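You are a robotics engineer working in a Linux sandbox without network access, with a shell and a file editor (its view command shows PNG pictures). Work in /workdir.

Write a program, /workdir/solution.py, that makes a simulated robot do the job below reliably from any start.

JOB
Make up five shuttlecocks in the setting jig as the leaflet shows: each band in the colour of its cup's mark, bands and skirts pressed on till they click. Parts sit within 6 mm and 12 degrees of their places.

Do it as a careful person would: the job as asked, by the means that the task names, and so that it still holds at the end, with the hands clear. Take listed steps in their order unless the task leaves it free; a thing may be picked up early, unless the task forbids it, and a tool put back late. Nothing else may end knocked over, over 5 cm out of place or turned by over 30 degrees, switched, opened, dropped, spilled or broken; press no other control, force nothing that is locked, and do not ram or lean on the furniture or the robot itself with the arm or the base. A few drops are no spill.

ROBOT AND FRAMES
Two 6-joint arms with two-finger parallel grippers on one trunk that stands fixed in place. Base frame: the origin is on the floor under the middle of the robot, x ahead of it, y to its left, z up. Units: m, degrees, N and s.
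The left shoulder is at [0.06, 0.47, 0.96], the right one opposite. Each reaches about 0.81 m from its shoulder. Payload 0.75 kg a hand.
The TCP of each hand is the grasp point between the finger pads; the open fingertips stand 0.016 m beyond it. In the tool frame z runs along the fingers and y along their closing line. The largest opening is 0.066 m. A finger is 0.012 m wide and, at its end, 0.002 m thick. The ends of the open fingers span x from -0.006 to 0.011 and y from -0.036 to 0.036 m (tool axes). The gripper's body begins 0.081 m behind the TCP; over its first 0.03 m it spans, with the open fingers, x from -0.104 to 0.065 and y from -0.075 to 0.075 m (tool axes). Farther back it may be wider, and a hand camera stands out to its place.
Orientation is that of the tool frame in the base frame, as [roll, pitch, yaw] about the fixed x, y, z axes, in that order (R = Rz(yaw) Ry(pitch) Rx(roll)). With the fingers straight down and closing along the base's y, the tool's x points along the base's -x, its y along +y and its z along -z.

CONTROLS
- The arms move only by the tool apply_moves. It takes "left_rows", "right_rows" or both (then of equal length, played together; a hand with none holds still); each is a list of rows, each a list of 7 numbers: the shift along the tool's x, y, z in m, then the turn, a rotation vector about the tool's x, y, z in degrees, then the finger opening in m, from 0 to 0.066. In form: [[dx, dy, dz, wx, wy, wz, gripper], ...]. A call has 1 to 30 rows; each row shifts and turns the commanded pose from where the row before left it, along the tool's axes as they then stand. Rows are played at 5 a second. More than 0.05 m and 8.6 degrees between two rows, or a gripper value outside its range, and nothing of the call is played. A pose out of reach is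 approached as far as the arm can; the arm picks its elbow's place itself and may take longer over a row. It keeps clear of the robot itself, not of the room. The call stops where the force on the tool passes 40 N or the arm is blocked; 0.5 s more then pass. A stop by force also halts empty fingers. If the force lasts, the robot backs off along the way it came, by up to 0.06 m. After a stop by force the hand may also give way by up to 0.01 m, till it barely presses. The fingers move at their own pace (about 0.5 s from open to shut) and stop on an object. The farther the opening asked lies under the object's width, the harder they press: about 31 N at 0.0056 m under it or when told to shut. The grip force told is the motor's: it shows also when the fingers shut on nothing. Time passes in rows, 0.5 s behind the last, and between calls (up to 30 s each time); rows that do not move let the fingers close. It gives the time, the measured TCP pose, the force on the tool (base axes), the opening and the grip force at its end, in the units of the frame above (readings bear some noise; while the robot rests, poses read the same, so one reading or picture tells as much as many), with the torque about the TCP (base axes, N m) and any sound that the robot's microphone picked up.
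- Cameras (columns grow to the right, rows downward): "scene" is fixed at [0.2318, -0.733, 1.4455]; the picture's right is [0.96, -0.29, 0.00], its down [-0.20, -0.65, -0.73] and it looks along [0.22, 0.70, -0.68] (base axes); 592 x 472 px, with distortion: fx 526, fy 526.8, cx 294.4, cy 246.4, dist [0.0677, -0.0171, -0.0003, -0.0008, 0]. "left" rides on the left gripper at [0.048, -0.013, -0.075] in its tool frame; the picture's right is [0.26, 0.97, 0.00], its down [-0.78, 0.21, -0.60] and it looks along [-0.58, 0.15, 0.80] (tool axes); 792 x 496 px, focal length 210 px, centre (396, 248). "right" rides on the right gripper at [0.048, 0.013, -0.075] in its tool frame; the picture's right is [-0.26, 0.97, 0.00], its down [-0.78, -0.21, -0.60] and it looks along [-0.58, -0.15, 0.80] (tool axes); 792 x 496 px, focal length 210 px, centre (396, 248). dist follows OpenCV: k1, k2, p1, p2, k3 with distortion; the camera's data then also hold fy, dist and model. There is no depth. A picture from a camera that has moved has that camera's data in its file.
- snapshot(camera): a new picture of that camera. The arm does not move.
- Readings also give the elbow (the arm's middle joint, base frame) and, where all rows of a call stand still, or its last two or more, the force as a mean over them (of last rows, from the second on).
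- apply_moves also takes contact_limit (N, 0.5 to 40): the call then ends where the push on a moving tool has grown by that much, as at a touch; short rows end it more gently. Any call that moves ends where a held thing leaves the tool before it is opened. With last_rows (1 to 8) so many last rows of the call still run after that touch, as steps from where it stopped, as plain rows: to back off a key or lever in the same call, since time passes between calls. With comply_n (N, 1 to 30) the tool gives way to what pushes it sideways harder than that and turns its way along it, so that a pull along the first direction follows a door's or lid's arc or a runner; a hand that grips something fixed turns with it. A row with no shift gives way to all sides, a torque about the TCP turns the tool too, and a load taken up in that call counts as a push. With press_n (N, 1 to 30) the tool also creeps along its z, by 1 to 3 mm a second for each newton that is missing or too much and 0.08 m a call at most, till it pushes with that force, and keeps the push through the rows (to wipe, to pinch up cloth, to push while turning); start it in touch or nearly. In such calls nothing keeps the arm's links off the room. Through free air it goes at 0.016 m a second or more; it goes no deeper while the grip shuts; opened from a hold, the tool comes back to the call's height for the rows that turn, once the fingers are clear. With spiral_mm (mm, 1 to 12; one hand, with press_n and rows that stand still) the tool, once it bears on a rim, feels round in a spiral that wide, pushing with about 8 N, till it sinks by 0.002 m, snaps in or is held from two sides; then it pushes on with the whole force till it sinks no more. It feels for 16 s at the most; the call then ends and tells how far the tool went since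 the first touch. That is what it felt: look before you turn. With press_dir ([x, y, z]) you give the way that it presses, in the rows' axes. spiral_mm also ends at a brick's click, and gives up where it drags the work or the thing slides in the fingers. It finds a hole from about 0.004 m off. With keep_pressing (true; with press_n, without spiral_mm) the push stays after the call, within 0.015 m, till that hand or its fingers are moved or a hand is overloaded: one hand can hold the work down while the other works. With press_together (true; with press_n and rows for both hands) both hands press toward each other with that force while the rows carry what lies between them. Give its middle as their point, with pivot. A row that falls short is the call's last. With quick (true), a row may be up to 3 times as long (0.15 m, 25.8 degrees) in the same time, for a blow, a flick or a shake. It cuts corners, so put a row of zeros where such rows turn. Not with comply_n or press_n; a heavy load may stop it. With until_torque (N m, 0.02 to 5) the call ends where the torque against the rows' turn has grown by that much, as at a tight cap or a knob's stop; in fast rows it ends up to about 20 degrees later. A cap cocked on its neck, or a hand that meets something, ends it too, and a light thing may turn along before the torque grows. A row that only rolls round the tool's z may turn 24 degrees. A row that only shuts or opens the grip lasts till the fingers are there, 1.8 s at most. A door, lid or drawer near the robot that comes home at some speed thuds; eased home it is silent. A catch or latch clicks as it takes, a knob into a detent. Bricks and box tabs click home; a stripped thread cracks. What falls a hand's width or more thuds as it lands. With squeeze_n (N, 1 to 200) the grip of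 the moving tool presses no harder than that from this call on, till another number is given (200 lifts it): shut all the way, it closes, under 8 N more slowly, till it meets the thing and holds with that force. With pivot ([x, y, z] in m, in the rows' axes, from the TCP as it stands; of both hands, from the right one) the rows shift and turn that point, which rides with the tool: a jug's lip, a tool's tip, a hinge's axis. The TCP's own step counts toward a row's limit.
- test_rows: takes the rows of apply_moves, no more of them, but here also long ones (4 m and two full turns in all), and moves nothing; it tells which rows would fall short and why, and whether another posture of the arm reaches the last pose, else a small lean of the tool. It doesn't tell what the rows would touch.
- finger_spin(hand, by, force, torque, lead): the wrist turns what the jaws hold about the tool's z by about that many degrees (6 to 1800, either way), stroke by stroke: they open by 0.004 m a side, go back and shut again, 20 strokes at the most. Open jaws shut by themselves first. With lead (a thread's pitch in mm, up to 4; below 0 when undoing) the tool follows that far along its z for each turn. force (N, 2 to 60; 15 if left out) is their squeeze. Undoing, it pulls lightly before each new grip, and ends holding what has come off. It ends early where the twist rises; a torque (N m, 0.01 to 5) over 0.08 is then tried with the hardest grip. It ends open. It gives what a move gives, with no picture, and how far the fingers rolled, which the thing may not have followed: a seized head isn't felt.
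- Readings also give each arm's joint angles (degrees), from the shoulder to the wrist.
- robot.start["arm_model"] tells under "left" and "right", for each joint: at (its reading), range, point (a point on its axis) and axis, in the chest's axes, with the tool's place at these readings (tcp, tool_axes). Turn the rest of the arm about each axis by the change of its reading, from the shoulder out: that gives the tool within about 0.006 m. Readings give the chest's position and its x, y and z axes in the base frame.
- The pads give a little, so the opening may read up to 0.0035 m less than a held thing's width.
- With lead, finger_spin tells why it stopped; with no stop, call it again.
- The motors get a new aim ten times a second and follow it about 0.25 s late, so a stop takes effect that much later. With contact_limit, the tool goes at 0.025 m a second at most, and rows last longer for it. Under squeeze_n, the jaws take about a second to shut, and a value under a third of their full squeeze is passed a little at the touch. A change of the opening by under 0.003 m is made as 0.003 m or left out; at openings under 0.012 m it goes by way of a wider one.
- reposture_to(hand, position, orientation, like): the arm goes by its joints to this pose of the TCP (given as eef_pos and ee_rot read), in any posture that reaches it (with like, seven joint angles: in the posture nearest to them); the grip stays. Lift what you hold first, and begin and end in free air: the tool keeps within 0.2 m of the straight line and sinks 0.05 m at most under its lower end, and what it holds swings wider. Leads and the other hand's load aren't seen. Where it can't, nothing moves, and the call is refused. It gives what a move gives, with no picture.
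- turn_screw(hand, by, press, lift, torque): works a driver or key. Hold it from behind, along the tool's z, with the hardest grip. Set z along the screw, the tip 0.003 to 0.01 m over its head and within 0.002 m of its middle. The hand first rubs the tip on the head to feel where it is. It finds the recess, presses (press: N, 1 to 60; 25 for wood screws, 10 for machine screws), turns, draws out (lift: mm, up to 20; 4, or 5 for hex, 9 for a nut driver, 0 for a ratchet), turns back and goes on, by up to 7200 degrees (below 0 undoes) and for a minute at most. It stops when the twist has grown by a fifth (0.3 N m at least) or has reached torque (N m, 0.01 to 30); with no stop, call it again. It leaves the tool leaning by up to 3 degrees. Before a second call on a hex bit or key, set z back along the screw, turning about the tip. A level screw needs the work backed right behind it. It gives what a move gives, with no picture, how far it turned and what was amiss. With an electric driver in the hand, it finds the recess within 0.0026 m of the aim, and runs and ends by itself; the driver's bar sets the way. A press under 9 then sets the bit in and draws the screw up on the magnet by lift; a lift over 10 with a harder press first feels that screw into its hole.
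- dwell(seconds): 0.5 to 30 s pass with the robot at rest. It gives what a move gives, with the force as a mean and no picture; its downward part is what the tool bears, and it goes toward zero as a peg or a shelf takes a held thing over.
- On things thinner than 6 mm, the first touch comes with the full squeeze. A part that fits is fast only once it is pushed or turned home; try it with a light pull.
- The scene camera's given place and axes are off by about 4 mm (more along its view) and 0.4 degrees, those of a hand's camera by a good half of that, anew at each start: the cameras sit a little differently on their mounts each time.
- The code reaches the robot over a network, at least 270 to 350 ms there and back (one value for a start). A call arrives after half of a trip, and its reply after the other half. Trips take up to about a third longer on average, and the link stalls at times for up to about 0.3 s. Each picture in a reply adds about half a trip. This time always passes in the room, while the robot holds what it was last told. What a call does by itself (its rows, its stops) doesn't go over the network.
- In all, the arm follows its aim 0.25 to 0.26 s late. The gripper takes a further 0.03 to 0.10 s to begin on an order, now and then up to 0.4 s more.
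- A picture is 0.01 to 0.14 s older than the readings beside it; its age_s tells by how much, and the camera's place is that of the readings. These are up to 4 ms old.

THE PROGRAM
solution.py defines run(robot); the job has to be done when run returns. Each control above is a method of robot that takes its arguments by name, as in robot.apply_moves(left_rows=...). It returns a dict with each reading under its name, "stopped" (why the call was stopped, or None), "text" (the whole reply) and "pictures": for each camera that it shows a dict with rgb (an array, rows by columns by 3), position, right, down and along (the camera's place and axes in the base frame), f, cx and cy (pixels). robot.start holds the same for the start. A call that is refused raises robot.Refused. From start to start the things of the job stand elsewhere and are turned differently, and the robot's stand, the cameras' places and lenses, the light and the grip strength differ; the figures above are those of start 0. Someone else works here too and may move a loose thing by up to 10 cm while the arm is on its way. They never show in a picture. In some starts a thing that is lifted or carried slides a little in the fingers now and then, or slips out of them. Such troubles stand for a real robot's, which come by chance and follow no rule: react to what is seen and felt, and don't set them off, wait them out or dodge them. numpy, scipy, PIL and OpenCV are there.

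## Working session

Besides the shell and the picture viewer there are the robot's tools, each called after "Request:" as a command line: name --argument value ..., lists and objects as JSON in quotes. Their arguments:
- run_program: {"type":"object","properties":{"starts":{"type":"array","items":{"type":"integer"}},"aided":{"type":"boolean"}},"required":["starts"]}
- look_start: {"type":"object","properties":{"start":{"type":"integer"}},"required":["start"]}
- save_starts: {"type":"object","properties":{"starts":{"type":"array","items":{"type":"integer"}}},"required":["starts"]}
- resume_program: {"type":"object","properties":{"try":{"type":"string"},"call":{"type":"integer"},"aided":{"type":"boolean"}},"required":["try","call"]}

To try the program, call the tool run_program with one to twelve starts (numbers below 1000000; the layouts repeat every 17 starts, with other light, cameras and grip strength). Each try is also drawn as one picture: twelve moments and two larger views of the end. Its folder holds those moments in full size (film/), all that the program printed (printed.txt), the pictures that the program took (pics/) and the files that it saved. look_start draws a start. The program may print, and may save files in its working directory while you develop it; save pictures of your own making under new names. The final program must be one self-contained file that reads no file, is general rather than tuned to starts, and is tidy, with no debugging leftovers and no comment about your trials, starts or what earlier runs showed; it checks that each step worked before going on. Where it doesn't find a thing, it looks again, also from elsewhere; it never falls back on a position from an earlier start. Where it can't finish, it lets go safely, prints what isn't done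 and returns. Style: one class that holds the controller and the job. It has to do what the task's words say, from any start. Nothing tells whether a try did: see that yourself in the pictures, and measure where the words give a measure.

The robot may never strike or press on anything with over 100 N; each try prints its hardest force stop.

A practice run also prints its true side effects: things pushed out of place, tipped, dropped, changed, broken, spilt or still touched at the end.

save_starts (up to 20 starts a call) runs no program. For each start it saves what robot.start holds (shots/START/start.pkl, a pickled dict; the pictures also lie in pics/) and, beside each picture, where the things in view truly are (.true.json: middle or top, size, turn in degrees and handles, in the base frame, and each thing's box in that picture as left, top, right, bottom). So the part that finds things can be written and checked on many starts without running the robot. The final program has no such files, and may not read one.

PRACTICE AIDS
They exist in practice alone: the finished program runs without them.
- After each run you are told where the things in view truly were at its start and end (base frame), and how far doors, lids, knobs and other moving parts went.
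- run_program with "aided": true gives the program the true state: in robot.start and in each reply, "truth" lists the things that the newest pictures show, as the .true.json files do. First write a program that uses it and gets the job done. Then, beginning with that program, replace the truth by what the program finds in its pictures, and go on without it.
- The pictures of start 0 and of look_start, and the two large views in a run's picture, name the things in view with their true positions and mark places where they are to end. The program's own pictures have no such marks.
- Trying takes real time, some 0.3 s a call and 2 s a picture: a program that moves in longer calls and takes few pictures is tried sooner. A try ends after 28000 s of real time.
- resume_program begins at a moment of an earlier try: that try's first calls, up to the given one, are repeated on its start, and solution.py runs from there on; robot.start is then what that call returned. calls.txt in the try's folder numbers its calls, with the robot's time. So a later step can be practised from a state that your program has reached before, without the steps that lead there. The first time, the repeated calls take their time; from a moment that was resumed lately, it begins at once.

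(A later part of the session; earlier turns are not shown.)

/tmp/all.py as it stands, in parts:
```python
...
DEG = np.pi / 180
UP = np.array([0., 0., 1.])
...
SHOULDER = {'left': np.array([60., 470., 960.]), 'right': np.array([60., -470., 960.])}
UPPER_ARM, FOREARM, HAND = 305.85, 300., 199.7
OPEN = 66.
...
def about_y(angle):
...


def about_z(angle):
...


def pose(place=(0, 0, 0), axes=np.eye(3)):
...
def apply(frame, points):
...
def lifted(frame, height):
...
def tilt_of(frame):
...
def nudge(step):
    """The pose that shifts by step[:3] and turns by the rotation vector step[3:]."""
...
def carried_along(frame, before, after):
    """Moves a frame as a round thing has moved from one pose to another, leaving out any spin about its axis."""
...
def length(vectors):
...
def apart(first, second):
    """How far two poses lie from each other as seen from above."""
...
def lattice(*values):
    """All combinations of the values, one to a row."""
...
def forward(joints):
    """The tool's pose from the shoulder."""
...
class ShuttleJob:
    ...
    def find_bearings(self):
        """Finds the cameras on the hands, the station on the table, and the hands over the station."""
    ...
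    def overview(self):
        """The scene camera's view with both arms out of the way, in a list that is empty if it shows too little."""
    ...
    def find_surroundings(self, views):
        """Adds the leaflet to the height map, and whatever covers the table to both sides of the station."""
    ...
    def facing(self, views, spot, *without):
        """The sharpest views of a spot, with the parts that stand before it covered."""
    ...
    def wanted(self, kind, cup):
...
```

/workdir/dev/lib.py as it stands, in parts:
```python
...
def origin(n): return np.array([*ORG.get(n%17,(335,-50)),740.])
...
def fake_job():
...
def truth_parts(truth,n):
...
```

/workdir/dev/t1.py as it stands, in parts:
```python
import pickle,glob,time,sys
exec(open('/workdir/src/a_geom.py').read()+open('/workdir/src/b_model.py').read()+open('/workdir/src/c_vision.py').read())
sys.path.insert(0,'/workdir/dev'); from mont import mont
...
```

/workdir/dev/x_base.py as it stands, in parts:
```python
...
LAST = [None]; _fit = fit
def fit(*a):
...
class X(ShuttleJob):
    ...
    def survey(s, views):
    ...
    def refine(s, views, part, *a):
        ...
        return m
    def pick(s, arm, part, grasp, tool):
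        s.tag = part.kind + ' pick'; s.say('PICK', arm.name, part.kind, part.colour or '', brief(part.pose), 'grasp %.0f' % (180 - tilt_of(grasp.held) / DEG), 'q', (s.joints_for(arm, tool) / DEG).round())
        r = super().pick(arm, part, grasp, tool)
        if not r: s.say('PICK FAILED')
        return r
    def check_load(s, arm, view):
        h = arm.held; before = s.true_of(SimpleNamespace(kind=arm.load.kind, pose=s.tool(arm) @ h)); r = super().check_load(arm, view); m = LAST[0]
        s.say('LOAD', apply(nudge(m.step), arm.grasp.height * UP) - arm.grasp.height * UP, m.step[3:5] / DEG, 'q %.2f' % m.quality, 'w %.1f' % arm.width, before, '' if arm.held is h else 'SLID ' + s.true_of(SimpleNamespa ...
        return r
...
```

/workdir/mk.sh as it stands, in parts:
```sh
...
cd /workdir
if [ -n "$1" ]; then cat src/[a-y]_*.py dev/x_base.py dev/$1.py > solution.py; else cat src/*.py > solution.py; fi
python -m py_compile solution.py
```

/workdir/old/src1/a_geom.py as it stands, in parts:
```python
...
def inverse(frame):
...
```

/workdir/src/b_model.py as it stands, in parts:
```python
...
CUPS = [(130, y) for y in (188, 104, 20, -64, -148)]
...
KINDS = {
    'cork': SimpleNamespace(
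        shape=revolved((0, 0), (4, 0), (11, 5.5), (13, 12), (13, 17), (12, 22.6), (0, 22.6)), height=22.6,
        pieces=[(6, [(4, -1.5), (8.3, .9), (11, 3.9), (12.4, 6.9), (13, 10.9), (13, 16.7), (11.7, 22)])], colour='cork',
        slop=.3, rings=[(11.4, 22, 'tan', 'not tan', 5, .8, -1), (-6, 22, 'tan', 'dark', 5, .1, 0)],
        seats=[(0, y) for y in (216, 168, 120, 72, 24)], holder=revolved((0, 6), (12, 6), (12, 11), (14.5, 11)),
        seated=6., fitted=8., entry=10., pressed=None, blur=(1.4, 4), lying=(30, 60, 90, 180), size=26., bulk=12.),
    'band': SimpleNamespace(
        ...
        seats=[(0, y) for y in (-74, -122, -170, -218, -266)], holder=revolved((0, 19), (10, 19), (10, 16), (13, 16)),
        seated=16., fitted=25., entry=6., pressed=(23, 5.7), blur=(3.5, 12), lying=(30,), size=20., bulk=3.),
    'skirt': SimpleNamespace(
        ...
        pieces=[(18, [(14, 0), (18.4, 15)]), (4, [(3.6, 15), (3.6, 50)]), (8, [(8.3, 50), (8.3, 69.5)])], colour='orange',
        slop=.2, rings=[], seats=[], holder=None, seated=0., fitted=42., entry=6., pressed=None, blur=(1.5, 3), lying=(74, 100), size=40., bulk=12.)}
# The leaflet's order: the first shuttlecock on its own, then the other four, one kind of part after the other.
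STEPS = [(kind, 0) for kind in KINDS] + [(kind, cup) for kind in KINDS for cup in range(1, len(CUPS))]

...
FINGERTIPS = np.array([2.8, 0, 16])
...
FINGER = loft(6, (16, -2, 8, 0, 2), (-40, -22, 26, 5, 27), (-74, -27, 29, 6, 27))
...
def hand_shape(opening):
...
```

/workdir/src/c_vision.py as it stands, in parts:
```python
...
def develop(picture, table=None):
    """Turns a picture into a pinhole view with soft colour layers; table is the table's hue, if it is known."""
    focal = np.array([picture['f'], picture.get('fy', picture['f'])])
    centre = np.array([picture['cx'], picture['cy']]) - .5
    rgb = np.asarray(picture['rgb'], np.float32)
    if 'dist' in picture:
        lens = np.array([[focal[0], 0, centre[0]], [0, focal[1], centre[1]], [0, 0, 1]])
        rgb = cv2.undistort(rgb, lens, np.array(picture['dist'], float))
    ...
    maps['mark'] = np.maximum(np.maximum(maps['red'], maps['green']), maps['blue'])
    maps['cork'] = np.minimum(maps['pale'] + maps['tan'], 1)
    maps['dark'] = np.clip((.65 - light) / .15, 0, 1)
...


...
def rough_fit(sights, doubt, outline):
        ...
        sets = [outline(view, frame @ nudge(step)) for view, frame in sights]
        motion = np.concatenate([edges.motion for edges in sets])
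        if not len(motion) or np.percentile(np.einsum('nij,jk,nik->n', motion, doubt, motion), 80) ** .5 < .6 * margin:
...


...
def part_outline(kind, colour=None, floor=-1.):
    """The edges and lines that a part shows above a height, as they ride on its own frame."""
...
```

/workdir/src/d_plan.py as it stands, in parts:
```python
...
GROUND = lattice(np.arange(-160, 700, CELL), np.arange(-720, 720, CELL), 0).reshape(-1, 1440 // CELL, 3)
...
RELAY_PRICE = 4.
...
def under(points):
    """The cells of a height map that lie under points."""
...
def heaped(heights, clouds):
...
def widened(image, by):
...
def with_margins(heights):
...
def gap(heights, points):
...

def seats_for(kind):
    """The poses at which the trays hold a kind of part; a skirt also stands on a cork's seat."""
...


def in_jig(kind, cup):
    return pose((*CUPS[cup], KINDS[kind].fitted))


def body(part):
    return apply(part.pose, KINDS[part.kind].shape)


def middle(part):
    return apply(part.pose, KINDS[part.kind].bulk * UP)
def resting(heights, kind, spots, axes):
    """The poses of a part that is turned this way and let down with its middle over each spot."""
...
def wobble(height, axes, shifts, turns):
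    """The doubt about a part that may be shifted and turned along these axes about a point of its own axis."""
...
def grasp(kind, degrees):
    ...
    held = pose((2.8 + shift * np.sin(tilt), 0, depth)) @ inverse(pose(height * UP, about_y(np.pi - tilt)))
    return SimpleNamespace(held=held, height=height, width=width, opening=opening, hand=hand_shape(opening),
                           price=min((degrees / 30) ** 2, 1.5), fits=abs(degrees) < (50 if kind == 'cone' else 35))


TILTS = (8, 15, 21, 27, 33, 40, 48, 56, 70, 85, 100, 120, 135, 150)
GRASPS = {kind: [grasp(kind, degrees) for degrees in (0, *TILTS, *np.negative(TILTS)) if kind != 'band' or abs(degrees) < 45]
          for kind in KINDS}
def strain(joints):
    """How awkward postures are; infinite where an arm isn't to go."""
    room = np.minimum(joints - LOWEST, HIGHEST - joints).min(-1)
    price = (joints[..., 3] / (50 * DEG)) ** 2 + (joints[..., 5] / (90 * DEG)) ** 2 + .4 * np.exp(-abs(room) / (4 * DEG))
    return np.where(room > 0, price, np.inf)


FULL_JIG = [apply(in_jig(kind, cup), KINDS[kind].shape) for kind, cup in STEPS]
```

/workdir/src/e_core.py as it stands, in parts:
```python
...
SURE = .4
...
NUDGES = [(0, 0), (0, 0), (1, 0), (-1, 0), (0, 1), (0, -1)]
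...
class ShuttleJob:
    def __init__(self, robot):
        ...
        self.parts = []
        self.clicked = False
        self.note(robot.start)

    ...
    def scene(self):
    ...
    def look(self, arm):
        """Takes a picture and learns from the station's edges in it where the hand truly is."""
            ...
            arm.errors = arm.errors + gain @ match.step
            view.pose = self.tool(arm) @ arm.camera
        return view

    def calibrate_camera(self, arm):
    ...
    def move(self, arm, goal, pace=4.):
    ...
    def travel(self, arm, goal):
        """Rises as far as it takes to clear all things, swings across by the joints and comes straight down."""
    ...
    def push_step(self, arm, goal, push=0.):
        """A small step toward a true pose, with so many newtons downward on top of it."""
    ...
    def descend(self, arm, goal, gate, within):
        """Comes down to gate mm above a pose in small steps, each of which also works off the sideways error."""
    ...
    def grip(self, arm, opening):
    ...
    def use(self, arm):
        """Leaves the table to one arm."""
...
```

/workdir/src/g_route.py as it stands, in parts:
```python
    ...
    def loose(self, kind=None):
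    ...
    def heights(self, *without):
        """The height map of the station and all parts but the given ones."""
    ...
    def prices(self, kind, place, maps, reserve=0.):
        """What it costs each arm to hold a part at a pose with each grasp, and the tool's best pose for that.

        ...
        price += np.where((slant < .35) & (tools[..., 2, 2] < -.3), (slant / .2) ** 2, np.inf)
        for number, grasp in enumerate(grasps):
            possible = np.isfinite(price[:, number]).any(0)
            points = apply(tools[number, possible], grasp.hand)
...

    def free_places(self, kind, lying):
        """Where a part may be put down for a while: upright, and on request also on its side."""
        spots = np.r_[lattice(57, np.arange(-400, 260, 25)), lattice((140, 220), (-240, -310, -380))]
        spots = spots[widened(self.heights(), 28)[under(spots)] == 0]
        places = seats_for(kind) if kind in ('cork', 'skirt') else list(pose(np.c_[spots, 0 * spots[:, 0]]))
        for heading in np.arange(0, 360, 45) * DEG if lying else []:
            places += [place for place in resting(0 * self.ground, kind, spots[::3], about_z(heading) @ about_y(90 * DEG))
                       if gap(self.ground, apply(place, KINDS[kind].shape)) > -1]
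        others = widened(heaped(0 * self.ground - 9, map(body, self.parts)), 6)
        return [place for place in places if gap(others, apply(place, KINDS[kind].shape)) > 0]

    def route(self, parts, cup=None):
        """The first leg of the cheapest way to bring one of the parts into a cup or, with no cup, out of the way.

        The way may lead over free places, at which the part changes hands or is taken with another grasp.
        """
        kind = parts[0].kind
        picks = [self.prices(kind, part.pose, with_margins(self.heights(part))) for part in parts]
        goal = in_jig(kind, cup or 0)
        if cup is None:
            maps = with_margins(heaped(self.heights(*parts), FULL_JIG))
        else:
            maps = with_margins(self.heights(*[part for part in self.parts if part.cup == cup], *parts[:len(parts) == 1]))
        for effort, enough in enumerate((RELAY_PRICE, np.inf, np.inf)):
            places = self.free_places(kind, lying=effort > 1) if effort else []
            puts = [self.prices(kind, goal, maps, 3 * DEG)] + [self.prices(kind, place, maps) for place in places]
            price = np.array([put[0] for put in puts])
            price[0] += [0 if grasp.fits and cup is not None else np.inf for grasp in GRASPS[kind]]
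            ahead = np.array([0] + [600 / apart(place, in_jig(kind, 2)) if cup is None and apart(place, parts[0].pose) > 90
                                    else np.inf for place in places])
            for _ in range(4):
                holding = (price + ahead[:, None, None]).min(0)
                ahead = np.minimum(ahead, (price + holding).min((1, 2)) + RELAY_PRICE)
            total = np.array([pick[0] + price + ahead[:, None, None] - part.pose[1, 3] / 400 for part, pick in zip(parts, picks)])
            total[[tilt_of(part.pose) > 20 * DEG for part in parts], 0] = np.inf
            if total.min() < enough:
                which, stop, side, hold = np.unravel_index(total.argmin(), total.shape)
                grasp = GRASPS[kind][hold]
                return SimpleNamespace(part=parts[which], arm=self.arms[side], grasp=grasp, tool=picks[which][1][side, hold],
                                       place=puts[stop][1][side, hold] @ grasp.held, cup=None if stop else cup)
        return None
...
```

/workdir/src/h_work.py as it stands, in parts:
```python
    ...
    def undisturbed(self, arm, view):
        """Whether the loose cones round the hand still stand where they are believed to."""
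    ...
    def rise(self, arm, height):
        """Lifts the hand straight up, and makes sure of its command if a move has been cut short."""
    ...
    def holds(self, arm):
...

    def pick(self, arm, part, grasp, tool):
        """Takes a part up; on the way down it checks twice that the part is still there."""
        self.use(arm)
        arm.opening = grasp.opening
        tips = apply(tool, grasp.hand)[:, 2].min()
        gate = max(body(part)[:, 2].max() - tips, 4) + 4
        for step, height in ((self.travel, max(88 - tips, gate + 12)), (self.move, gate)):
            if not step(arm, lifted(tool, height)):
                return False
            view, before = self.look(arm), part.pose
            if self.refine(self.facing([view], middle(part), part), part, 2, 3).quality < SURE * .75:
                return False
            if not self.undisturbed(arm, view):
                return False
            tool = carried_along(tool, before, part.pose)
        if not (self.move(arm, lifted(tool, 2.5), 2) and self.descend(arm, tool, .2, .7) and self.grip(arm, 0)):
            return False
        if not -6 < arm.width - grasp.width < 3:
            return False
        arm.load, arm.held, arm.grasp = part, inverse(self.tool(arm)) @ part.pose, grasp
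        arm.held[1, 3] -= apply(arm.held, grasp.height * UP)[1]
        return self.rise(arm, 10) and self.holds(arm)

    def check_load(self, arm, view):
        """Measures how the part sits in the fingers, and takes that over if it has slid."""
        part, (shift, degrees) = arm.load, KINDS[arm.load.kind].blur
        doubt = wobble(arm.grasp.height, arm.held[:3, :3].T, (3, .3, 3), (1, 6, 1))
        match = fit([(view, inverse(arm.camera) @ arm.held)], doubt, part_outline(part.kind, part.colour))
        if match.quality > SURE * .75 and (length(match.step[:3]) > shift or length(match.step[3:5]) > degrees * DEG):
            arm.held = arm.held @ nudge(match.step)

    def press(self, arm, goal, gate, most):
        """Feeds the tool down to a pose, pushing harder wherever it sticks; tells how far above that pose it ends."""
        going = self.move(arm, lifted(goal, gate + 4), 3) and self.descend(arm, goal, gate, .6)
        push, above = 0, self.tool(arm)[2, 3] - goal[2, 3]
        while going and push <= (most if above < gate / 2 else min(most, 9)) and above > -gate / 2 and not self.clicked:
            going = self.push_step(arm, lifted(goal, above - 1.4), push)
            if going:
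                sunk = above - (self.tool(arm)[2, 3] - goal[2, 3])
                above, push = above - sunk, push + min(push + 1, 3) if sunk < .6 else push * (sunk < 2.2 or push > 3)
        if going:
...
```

View /workdir/pics/a.png

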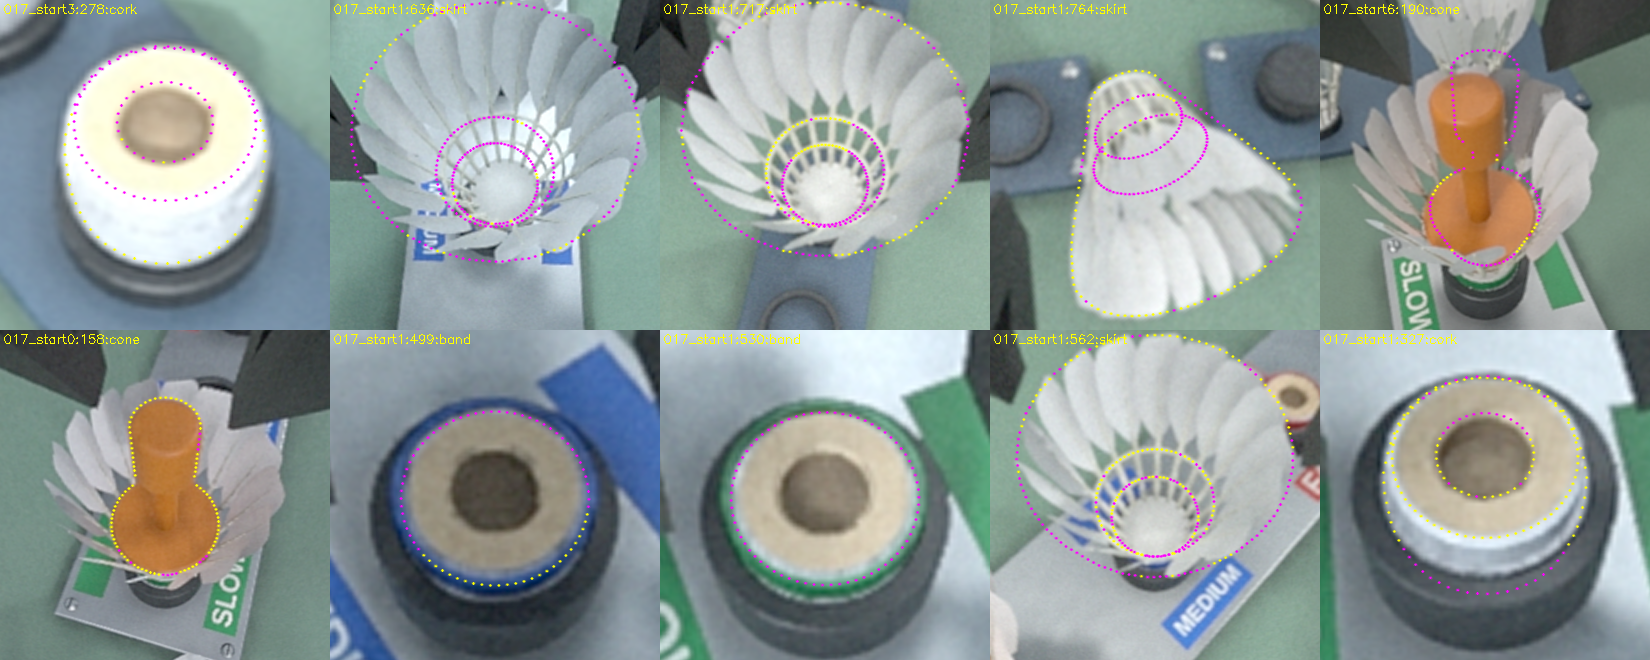

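```bash
cd /workdir && python - <<'E'
p='src/b_model.py';s=open(p).read()
s=s.replace("seated=6., fitted=8., entry=10.","seated=6., fitted=8.4, entry=10.").replace("lying=(30,)","lying=(30, 90)")
s=s.replace("STEPS = [(kind, 0) for kind in KINDS] + [(kind, cup) for kind in KINDS for cup in range(1, len(CUPS))]",
"""# The tall parts begin at the end that is farthest from where they are kept.
STEPS = [(kind, 0) for kind in KINDS] + [(kind, 5 - cup if kind == 'skirt' else cup) for kind in KINDS for cup in range(1, 5)]""")
open(p,'w').write(s)

p='src/c_vision.py';s=open(p).read()
s=s.replace("    maps['cork'] = ","    maps['tan'] = np.maximum(maps['tan'], (rgb[..., 0] > 238) & (rgb[..., 2] < rgb[..., 1] - 12) & (maps['orange'] < .5))\n    maps['cork'] = ")
s=s.replace("np.minimum(maps['pale'] + maps['tan'], 1)","np.minimum(maps['pale'] + maps['tan'] + (rgb.min(2) > 225), 1)")
s=s.replace("motion = np.concatenate([edges.motion for edges in sets])","motion = np.concatenate([edges.motion for edges in sets] or [[]])")
open(p,'w').write(s)

p='src/d_plan.py';s=open(p).read()
a=s.index("def seats_for");b=s.index("def body")
s=s[:a]+'''def in_jig(kind, cup):
    return pose((*CUPS[cup], KINDS[kind].fitted))


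def seats_for(kind):
    return [pose((*seat, KINDS[kind].seated)) for seat in KINDS[kind].seats]


'''+s[b:]
s=s.replace("hand=hand_shape(opening),","hand=np.r_[hand_shape(opening), hand_shape(width + 9)[:2 * len(FINGER)]],")
s=s.replace('''    return np.where(room > 0, price, np.inf)''','''    wrist = forward(joints) @ (0, 0, -HAND, 1)
    return np.where(room > 0, price + 8 * ((wrist[..., 0] < 175) & (wrist[..., 2] < 5)), np.inf)''')
s=s.replace('"""How awkward postures are; infinite','"""How awkward postures are, such as with the wrist low over the robot\'s base; infinite')
s=s.replace("if kind != 'band' or abs(degrees) < 45]","if kind != 'band' or abs(degrees) < 90]")
open(p,'w').write(s)

p='src/e_core.py';s=open(p).read()
s=s.replace("        self.clicked = False\n","        self.failures = []\n        self.clicked = False\n")
s=s.replace("            view.pose = self.tool(arm) @ arm.camera\n        return view","            view.pose = self.tool(arm) @ arm.camera\n        arm.view = view\n        return view")
open(p,'w').write(s)

p='src/g_route.py';s=open(p).read()
s=s.replace("        for number, grasp in enumerate(grasps):\n","""        for failure in self.failures:
            price += 3 * (abs((tools - failure) * (1, 1, 1, .01)).max((-2, -1)) < .2)
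        for number, grasp in enumerate(grasps):
""")
a=s.index("    def free_places")
s=s[:a]+'''    def free_places(self, kind, lying):
        """Where a part may be put down for a while: upright, and on request also leaning or on its side."""
        spots = np.r_[lattice(57, np.arange(-400, 260, 25)), lattice((140, 220), (-240, -310, -380))]
        spots = spots[widened(self.heights(), 28)[under(spots)] == 0]
        places = seats_for(kind) if kind in ('cork', 'skirt') else list(pose(np.c_[spots, 0 * spots[:, 0]]))
        for heading in np.arange(0, 360, 45) * DEG if lying else []:
            axes = about_z(heading) @ about_y(KINDS[kind].lying[0] * DEG)
            places += [place for place in resting(0 * self.ground, kind, spots[::3], axes)
                       if gap(self.ground, apply(place, KINDS[kind].shape)) > -1]
        ready = [cup for cup in range(len(CUPS)) if kind == 'skirt' and self.next_for(cup) == kind]
        others = widened(heaped(0 * self.ground - 9, [body(part) for part in self.parts if part.cup not in ready]), 6)
        return [place for place in places + [in_jig(kind, cup) for cup in ready] if gap(others, apply(place, KINDS[kind].shape)) > 0]

    def route(self, parts, cup=None):
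        """The first leg of the cheapest way to bring one of the parts into a cup or, with no cup, out of the way.

        The way may lead over free places, at which the part changes hands or is taken with another grasp.
        """
        kind, legs = parts[0].kind, []
        below = [part for part in self.parts if cup is not None and part.cup == cup]
        maps = with_margins(heaped(self.heights(*parts[:len(parts) == 1]), FULL_JIG if cup is None else []))
        for effort, enough in enumerate((RELAY_PRICE, 5 * RELAY_PRICE, np.inf)):
            places = self.free_places(kind, lying=effort > 1) if effort else []
            relays = [self.prices(kind, place, maps) for place in places]
            for part in parts:
                pick = self.prices(kind, part.pose, with_margins(self.heights(part)))
                puts = [self.prices(kind, in_jig(kind, cup or 0), with_margins(self.heights(part, *below)), 3 * DEG)] + relays
                price = np.array([put[0] for put in puts])
                price[0] += [0 if grasp.fits and cup is not None else np.inf for grasp in GRASPS[kind]]
                ahead = np.array([0] + [600 / apart(place, in_jig(kind, 2)) if cup is None and apart(place, part.pose) > 90
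                                        else np.inf for place in places])
                for _ in range(4):
                    holding = (price + ahead[:, None, None]).min(0)
                    ahead = np.minimum(ahead, (price + holding).min((1, 2)) + RELAY_PRICE)
                total = pick[0] + price + ahead[:, None, None] - part.pose[1, 3] / 400
                stop, side, hold = np.unravel_index(total.argmin(), total.shape)
                grasp = GRASPS[kind][hold]
                legs.append(SimpleNamespace(part=part, arm=self.arms[side], grasp=grasp, tool=pick[1][side, hold], price=total.min(),
                                            place=puts[stop][1][side, hold] @ grasp.held, cup=None if stop else cup))
            best = min(legs, key=lambda leg: leg.price)
            if best.price < enough:
                return best
        return None

    def next_for(self, cup):
        """The kind of part that a cup needs next, if any."""
        return [*KINDS, None][sum(part.cup == cup for part in self.parts)]

    def next_leg(self, kind, cup):
        """What to move next for a step of the leaflet: its part, or first whatever is or will be in the way."""
        parts = [part for part in self.loose() if (part.kind, part.colour) == self.wanted(kind, cup)]
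        goal, full = in_jig(kind, cup), heaped(self.ground, FULL_JIG)
        if not parts:
            return None
        for part in sorted(self.loose(), key=lambda part: length(middle(part)[:2] - CUPS[cup]))[:3]:
            if gap(widened(heaped(0 * self.ground, [body(part)]), 4), apply(goal, KINDS[kind].shape)) < 0:
                return self.route([part], cup if (part.kind, part.colour) == self.wanted(kind, cup) else None)
        for cone in self.loose('cone') if kind == 'skirt' else []:
            leg = self.prices('cone', cone.pose, with_margins(full))[0].min() > 5 and self.route([cone])
            if leg:
                return leg
        strays = [part for part in parts if all(apart(part.pose, seat) > 20 for seat in seats_for(kind))]
        leg = strays and self.route(strays, cup) or self.route(parts, cup)
        spots = np.array([goal[:2, 3]] + [middle(part)[:2] for part in parts])
        for part in sorted(self.loose(), key=lambda part: length(spots - middle(part)[:2]).min())[:len(parts) + 3]:
            leg = leg or self.route([part])
        return leg
'''
open(p,'w').write(s)
p='src/b_model.py';s=open(p).read()
s=s.replace("lying=(30, 60, 90, 180)","lying=(90, 30, 60, 180)").replace("lying=(74, 100)","lying=(101, 74)")
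open(p,'w').write(s)

p='src/h_work.py';s=open(p).read()
a=s.index("    def pick(");
s=s[:a]+'''    def pick(self, arm, part, grasp, tool):
        """Takes a part up; on the way down it checks twice that the part is still there."""
        self.use(arm)
        arm.opening = grasp.opening
        tips = apply(tool, grasp.hand)[:, 2].min()
        gate = max(body(part)[:, 2].max() - tips, 4) + 2
        for step, height in ((self.travel, max(88 - tips, gate + 16)), (self.move, gate + 3)):
            if not step(arm, lifted(tool, height)):
                return False
            view, before = self.look(arm), part.pose
            if self.refine(self.facing([view], middle(part), part), part, 2, 3).quality < SURE / 2:
                return False
            if not self.undisturbed(arm, view):
                return False
            tool = carried_along(tool, before, part.pose)
        arm.view = None
        if not (self.descend(arm, tool, gate + 2, .5 if part.kind == 'skirt' else 2) and self.move(arm, lifted(tool, 2.5), 2)
                and self.descend(arm, tool, .2, .7) and self.grip(arm, 0) and -6 < arm.width - grasp.width < 3.5):
            return False
        part.pose = tool @ grasp.held
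        arm.load, arm.held, arm.grasp, arm.origin = part, inverse(self.tool(arm)) @ part.pose, grasp, part.pose
        arm.held[1, 3] -= apply(arm.held, grasp.height * UP)[1]
        return self.rise(arm, 10) and self.holds(arm)

    def check_load(self, arm, view):
        """Measures how the part sits in the fingers, and takes that over if it has slid."""
        part, (shift, degrees) = arm.load, KINDS[arm.load.kind].blur
        doubt = wobble(arm.grasp.height, arm.held[:3, :3].T, (2, .3, 2), (2, 4, 1))
        near, far = (fit([(view, inverse(arm.camera) @ arm.held)], scale * doubt, part_outline(part.kind, part.colour))
                     for scale in (1, 9))
        match = far if far.hits > 1.3 * near.hits else near
        if match.quality > .15 and (length(match.step[:3]) > shift or length(match.step[3:5]) > degrees * DEG):
            arm.held = arm.held @ nudge(match.step)
        return match

    def press(self, arm, goal, gate, most):
        """Feeds the tool down to a pose, pushing harder wherever it sticks; tells how far above that pose it ends.

        It pushes only lightly where it sticks high up, and gives up where the tool is drawn aside.
        """
        going = self.move(arm, lifted(goal, gate + 4), 3) and self.descend(arm, goal, gate, .6)
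        push, above = 0, self.tool(arm)[2, 3] - goal[2, 3]
        while going and push <= (most if above < gate / 2 else 3) and above > -gate / 2 and not self.clicked:
            going = self.push_step(arm, lifted(goal, above - 1.4), push)
            if not going or apart(self.tool(arm), goal) > 3.5:
                break
            sunk = above - (self.tool(arm)[2, 3] - goal[2, 3])
            above, push = above - sunk, push + min(push + 1, 3) if sunk < .6 else push * (sunk < 2.2 or push > 3)
        if going:
            self.push_step(arm, self.tool(arm))
        return above

    def press_home(self, arm, part):
        """Presses a band or skirt that sits on its cork with the fingertips."""
        arm.opening, height = KINDS[part.kind].pressed
        axes = self.tool(arm)[:3, :3]
        self.press(arm, pose(apply(part.pose, height * UP) - axes @ FINGERTIPS, axes), 6 + height / 5, 33)
        self.rise(arm, 20)

    def put(self, arm, place, cup):
        """Sets the held part down at a pose; in a cup, bands and skirts are pressed till they click."""
        part, model = arm.load, KINDS[arm.load.kind]
        clicks, self.clicked = model.pressed and cup is not None, False
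        if not self.travel(arm, lifted(place, model.entry + 14) @ inverse(arm.held)):
            return False
        for offset in NUDGES:
            self.check_load(arm, self.look(arm))
            above = self.press(arm, pose((*offset, 0)) @ place @ inverse(arm.held), model.entry + 1, 27 if clicks else 3)
            if self.clicked or above < 3 or not self.holds(arm) or cup is None and offset == NUDGES[-1]:
                break
            self.rise(arm, model.entry + 8 - above)
        else:
            return False
        self.release(arm)
        part.pose = place
        self.look(arm)
        if clicks and not self.clicked:
            self.press_home(arm, part)
            self.look(arm)
        home = self.clicked if clicks else above < 3
        part.cup = cup if home else None
        self.refine(self.facing([arm.view], middle(part), *self.parts), copy(part), 2, 3)
        return home

    def release(self, arm):
        """Opens the fingers and lifts them off whatever is between them."""
        if arm.opening < 8:
            self.grip(arm, min(arm.width + 12, OPEN))
        arm.load = None
        self.rise(arm, 20)

    # ------------------------------------------------------------ the job

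    def carry_out(self, leg):
        """Does one leg. Where that fails, what is still held goes back, and the table is looked over anew."""
        arm, arm.view = leg.arm, None
        picked = self.pick(arm, leg.part, leg.grasp, leg.tool)
        if picked and self.put(arm, leg.place, leg.cup):
            return
        views = [arm.view] if arm.view and not picked else []
        if arm.load is None or self.holds(arm):
            self.failures.append(leg.place @ inverse(leg.grasp.held) if picked else leg.tool)
        if arm.load and self.holds(arm):
            self.rise(arm, 10)
            self.put(arm, arm.origin, None)
        self.release(arm)
        self.survey(views)

    def work(self):
        self.survey(self.find_bearings())
        for _ in range(45):
            legs = (self.next_leg(kind, cup) for kind, cup in STEPS if self.next_for(cup) == kind)
            leg = next(filter(None, legs), None)
            if not leg or len(self.failures) > 5:
                break
            self.carry_out(leg)
        self.overview()
'''
s=s.replace("        arm, arm.view = leg.arm, None\n","        arm = leg.arm\n        arm.view = None\n")
open(p,'w').write(s)
p='dev/x_base.py';s=open(p).read()
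s=s.replace("r = super().check_load(arm, view); m = LAST[0]","m = r = super().check_load(arm, view)")
open(p,'w').write(s)
E
cat > dev/p1.py <<'E'
"offline planner: p1.py N..."
from lib import *
def job_for(n):
    j=fake_job();j.failures=[];j.station=pose(origin(n));j.marks=['green','blue','red','blue','green']
    j.arms=[SimpleNamespace(name=k,errors=np.zeros(30)) for k in SHOULDER]
    j.find_surroundings([scene(n)]);j.ground[abs(GROUND[...,1])>480]=np.minimum(j.ground[abs(GROUND[...,1])>480],60)
    d=json.load(open(glob.glob(f'/workdir/shots/{n}/pics/*scene*.true.json')[0]));d=d if isinstance(d,list) else d['things']
    P=lambda k,T,c=None:SimpleNamespace(kind=k,colour=c,pose=T,cup=None)
    j.parts=[P(k,T) for k in('cork','skirt') for T in seats_for(k)]+[P('band',T,c) for T,c in zip(seats_for('band'),'blue green green blue red'.split())]
    j.parts+=[P('cone',pose(c*(1,1,0))) for nm,c,t in truth_parts(d,n) if 'cone' in nm]
    return j
def simulate(j,most=40):
    out=[]
    for _ in range(most):
        leg=next(filter(None,(j.next_leg(k,c) for k,c in STEPS if j.next_for(c)==k)),None)
        if not leg: break
        out.append('%s%s%s/%.0f:%.0f'%(leg.arm.name[0].upper(),leg.part.kind[:3],leg.cup if leg.cup is not None else '(%d,%d)'%tuple(leg.place[:2,3].round()),180-tilt_of(leg.grasp.held)/DEG,leg.price))
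        leg.part.pose,leg.part.cup=leg.place,leg.cup
    return out
if __name__=='__main__':
    for n in map(int,sys.argv[1:]):
        t=time.time();j=job_for(n);out=simulate(j);print(n,len(out),'left',len(j.loose()),'%.0fs'%(time.time()-t),' '.join(out))
E
cd dev; export OMP_NUM_THREADS=1; (python p1.py 0 1 3 > /tmp/o1 2>&1 & python p1.py 6 7 13 > /tmp/o2 2>&1; wait); cat /tmp/o1 /tmp/o2
```

```text
0 23 left 0 7s Lcor0/0:-1 Lban0/27:4 Lski0/0:-1 Lcon0/15:1 Lcor1/0:1 Lcor2/15:1 Rcor3/8:0 Rcor4/15:0 Lban1/15:3 Rban2/27:6 Rban3/8:2 Rban4/0:1 Lski(130,20)/21:6 Rski4/27:2 Lski(130,20)/21:6 Rski3/27:2 Lski2/21:1 Lski1/8:-1 Rcon(57,25)/15:5 Lcon1/8:0 Rcon2/27:3 Rcon3/15:1 Rcon4/0:1
1 24 left 0 7s Lcor0/0:-1 Rban(57,75)/8:6 Lban0/0:-0 Lski0/0:-1 Rcon(57,75)/8:5 Lcon0/0:-0 Lcor1/0:1 Rcor2/8:-0 Rcor3/0:-0 Rcor4/0:-0 Lban1/21:4 Rban2/8:2 Rban3/0:2 Rban4/0:1 Lski(130,20)/21:5 Rski4/8:0 Lski(130,20)/21:5 Rski3/8:0 Lski2/21:1 Lski1/8:-1 Rcon1/27:2 Rcon2/8:1 Rcon3/8:1 Rcon4/0:1
3 26 left 0 9s Lcor0/0:-1 Lban0/21:3 Rcon(220,-380)/48:8 Lski0/0:-1 Lcon0/27:1 Lcor1/15:2 Lcor2/21:1 Rcor3/33:3 Lcor(0,24)/0:5 Rcor4/21:1 Lban1/21:3 Rban(57,-75)/15:8 Lban2/21:2 Rban3/27:5 Rban4/15:2 Lski(130,-64)/40:11 Rski4/33:3 Lski(130,-64)/40:12 Rski3/33:3 Lski2/21:0 Lski1/8:-1 Rcon(57,-25)/21:7 Lcon1/15:1 Rcon2/48:6 Rcon3/33:6 Rcon4/15:2
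6 23 left 0 6s Lcor0/0:-1 Rban(57,100)/0:6 Lban0/0:-0 Lski0/0:-1 Rcon0/33:3 Rcor1/15:0 Rcor2/0:-0 Rcor3/0:-0 Rcor4/0:-0 Rban1/15:2 Rban2/0:2 Rban3/0:2 Rban4/0:1 Lski(130,104)/15:4 Rski4/15:0 Lski(130,104)/15:4 Rski3/15:0 Lski2/33:4 Lski1/15:-0 Rcon1/15:1 Rcon2/0:0 Rcon3/0:1 Rcon4/0:1
7 25 left 0 7s Lcor0/0:-1 Lban0/21:3 Lski0/0:-1 Lcon0/0:0 Lcor1/15:2 Lcor2/21:1 Rcor3/33:3 Lcor(0,24)/0:5 Rcor4/21:1 Lban1/21:3 Rban(57,-75)/15:8 Lban2/21:2 Rban3/27:5 Rban4/15:2 Lski(130,-64)/40:11 Rski4/33:3 Lski(130,-64)/40:12 Rski3/33:3 Lski2/21:0 Lski1/8:-1 Rcon(57,-75)/15:6 Lcon1/21:2 Rcon2/48:6 Rcon3/33:3 Rcon4/15:1
13 25 left 0 7s Lcor0/0:-1 Lban0/21:3 Lski0/0:-1 Lcon0/33:3 Lcor1/15:2 Lcor2/21:1 Rcor3/33:3 Lcor(0,24)/0:5 Rcor4/21:1 Lban1/21:3 Rban(57,-75)/15:8 Lban2/21:2 Rban3/27:5 Rban4/15:2 Lski(130,-64)/40:11 Rski4/33:3 Lski(130,-64)/40:12 Rski3/33:3 Lski2/21:0 Lski1/8:-1 Rcon(57,-75)/15:6 Lcon1/21:2 Rcon2/48:6 Rcon3/33:3 Rcon4/15:2
```

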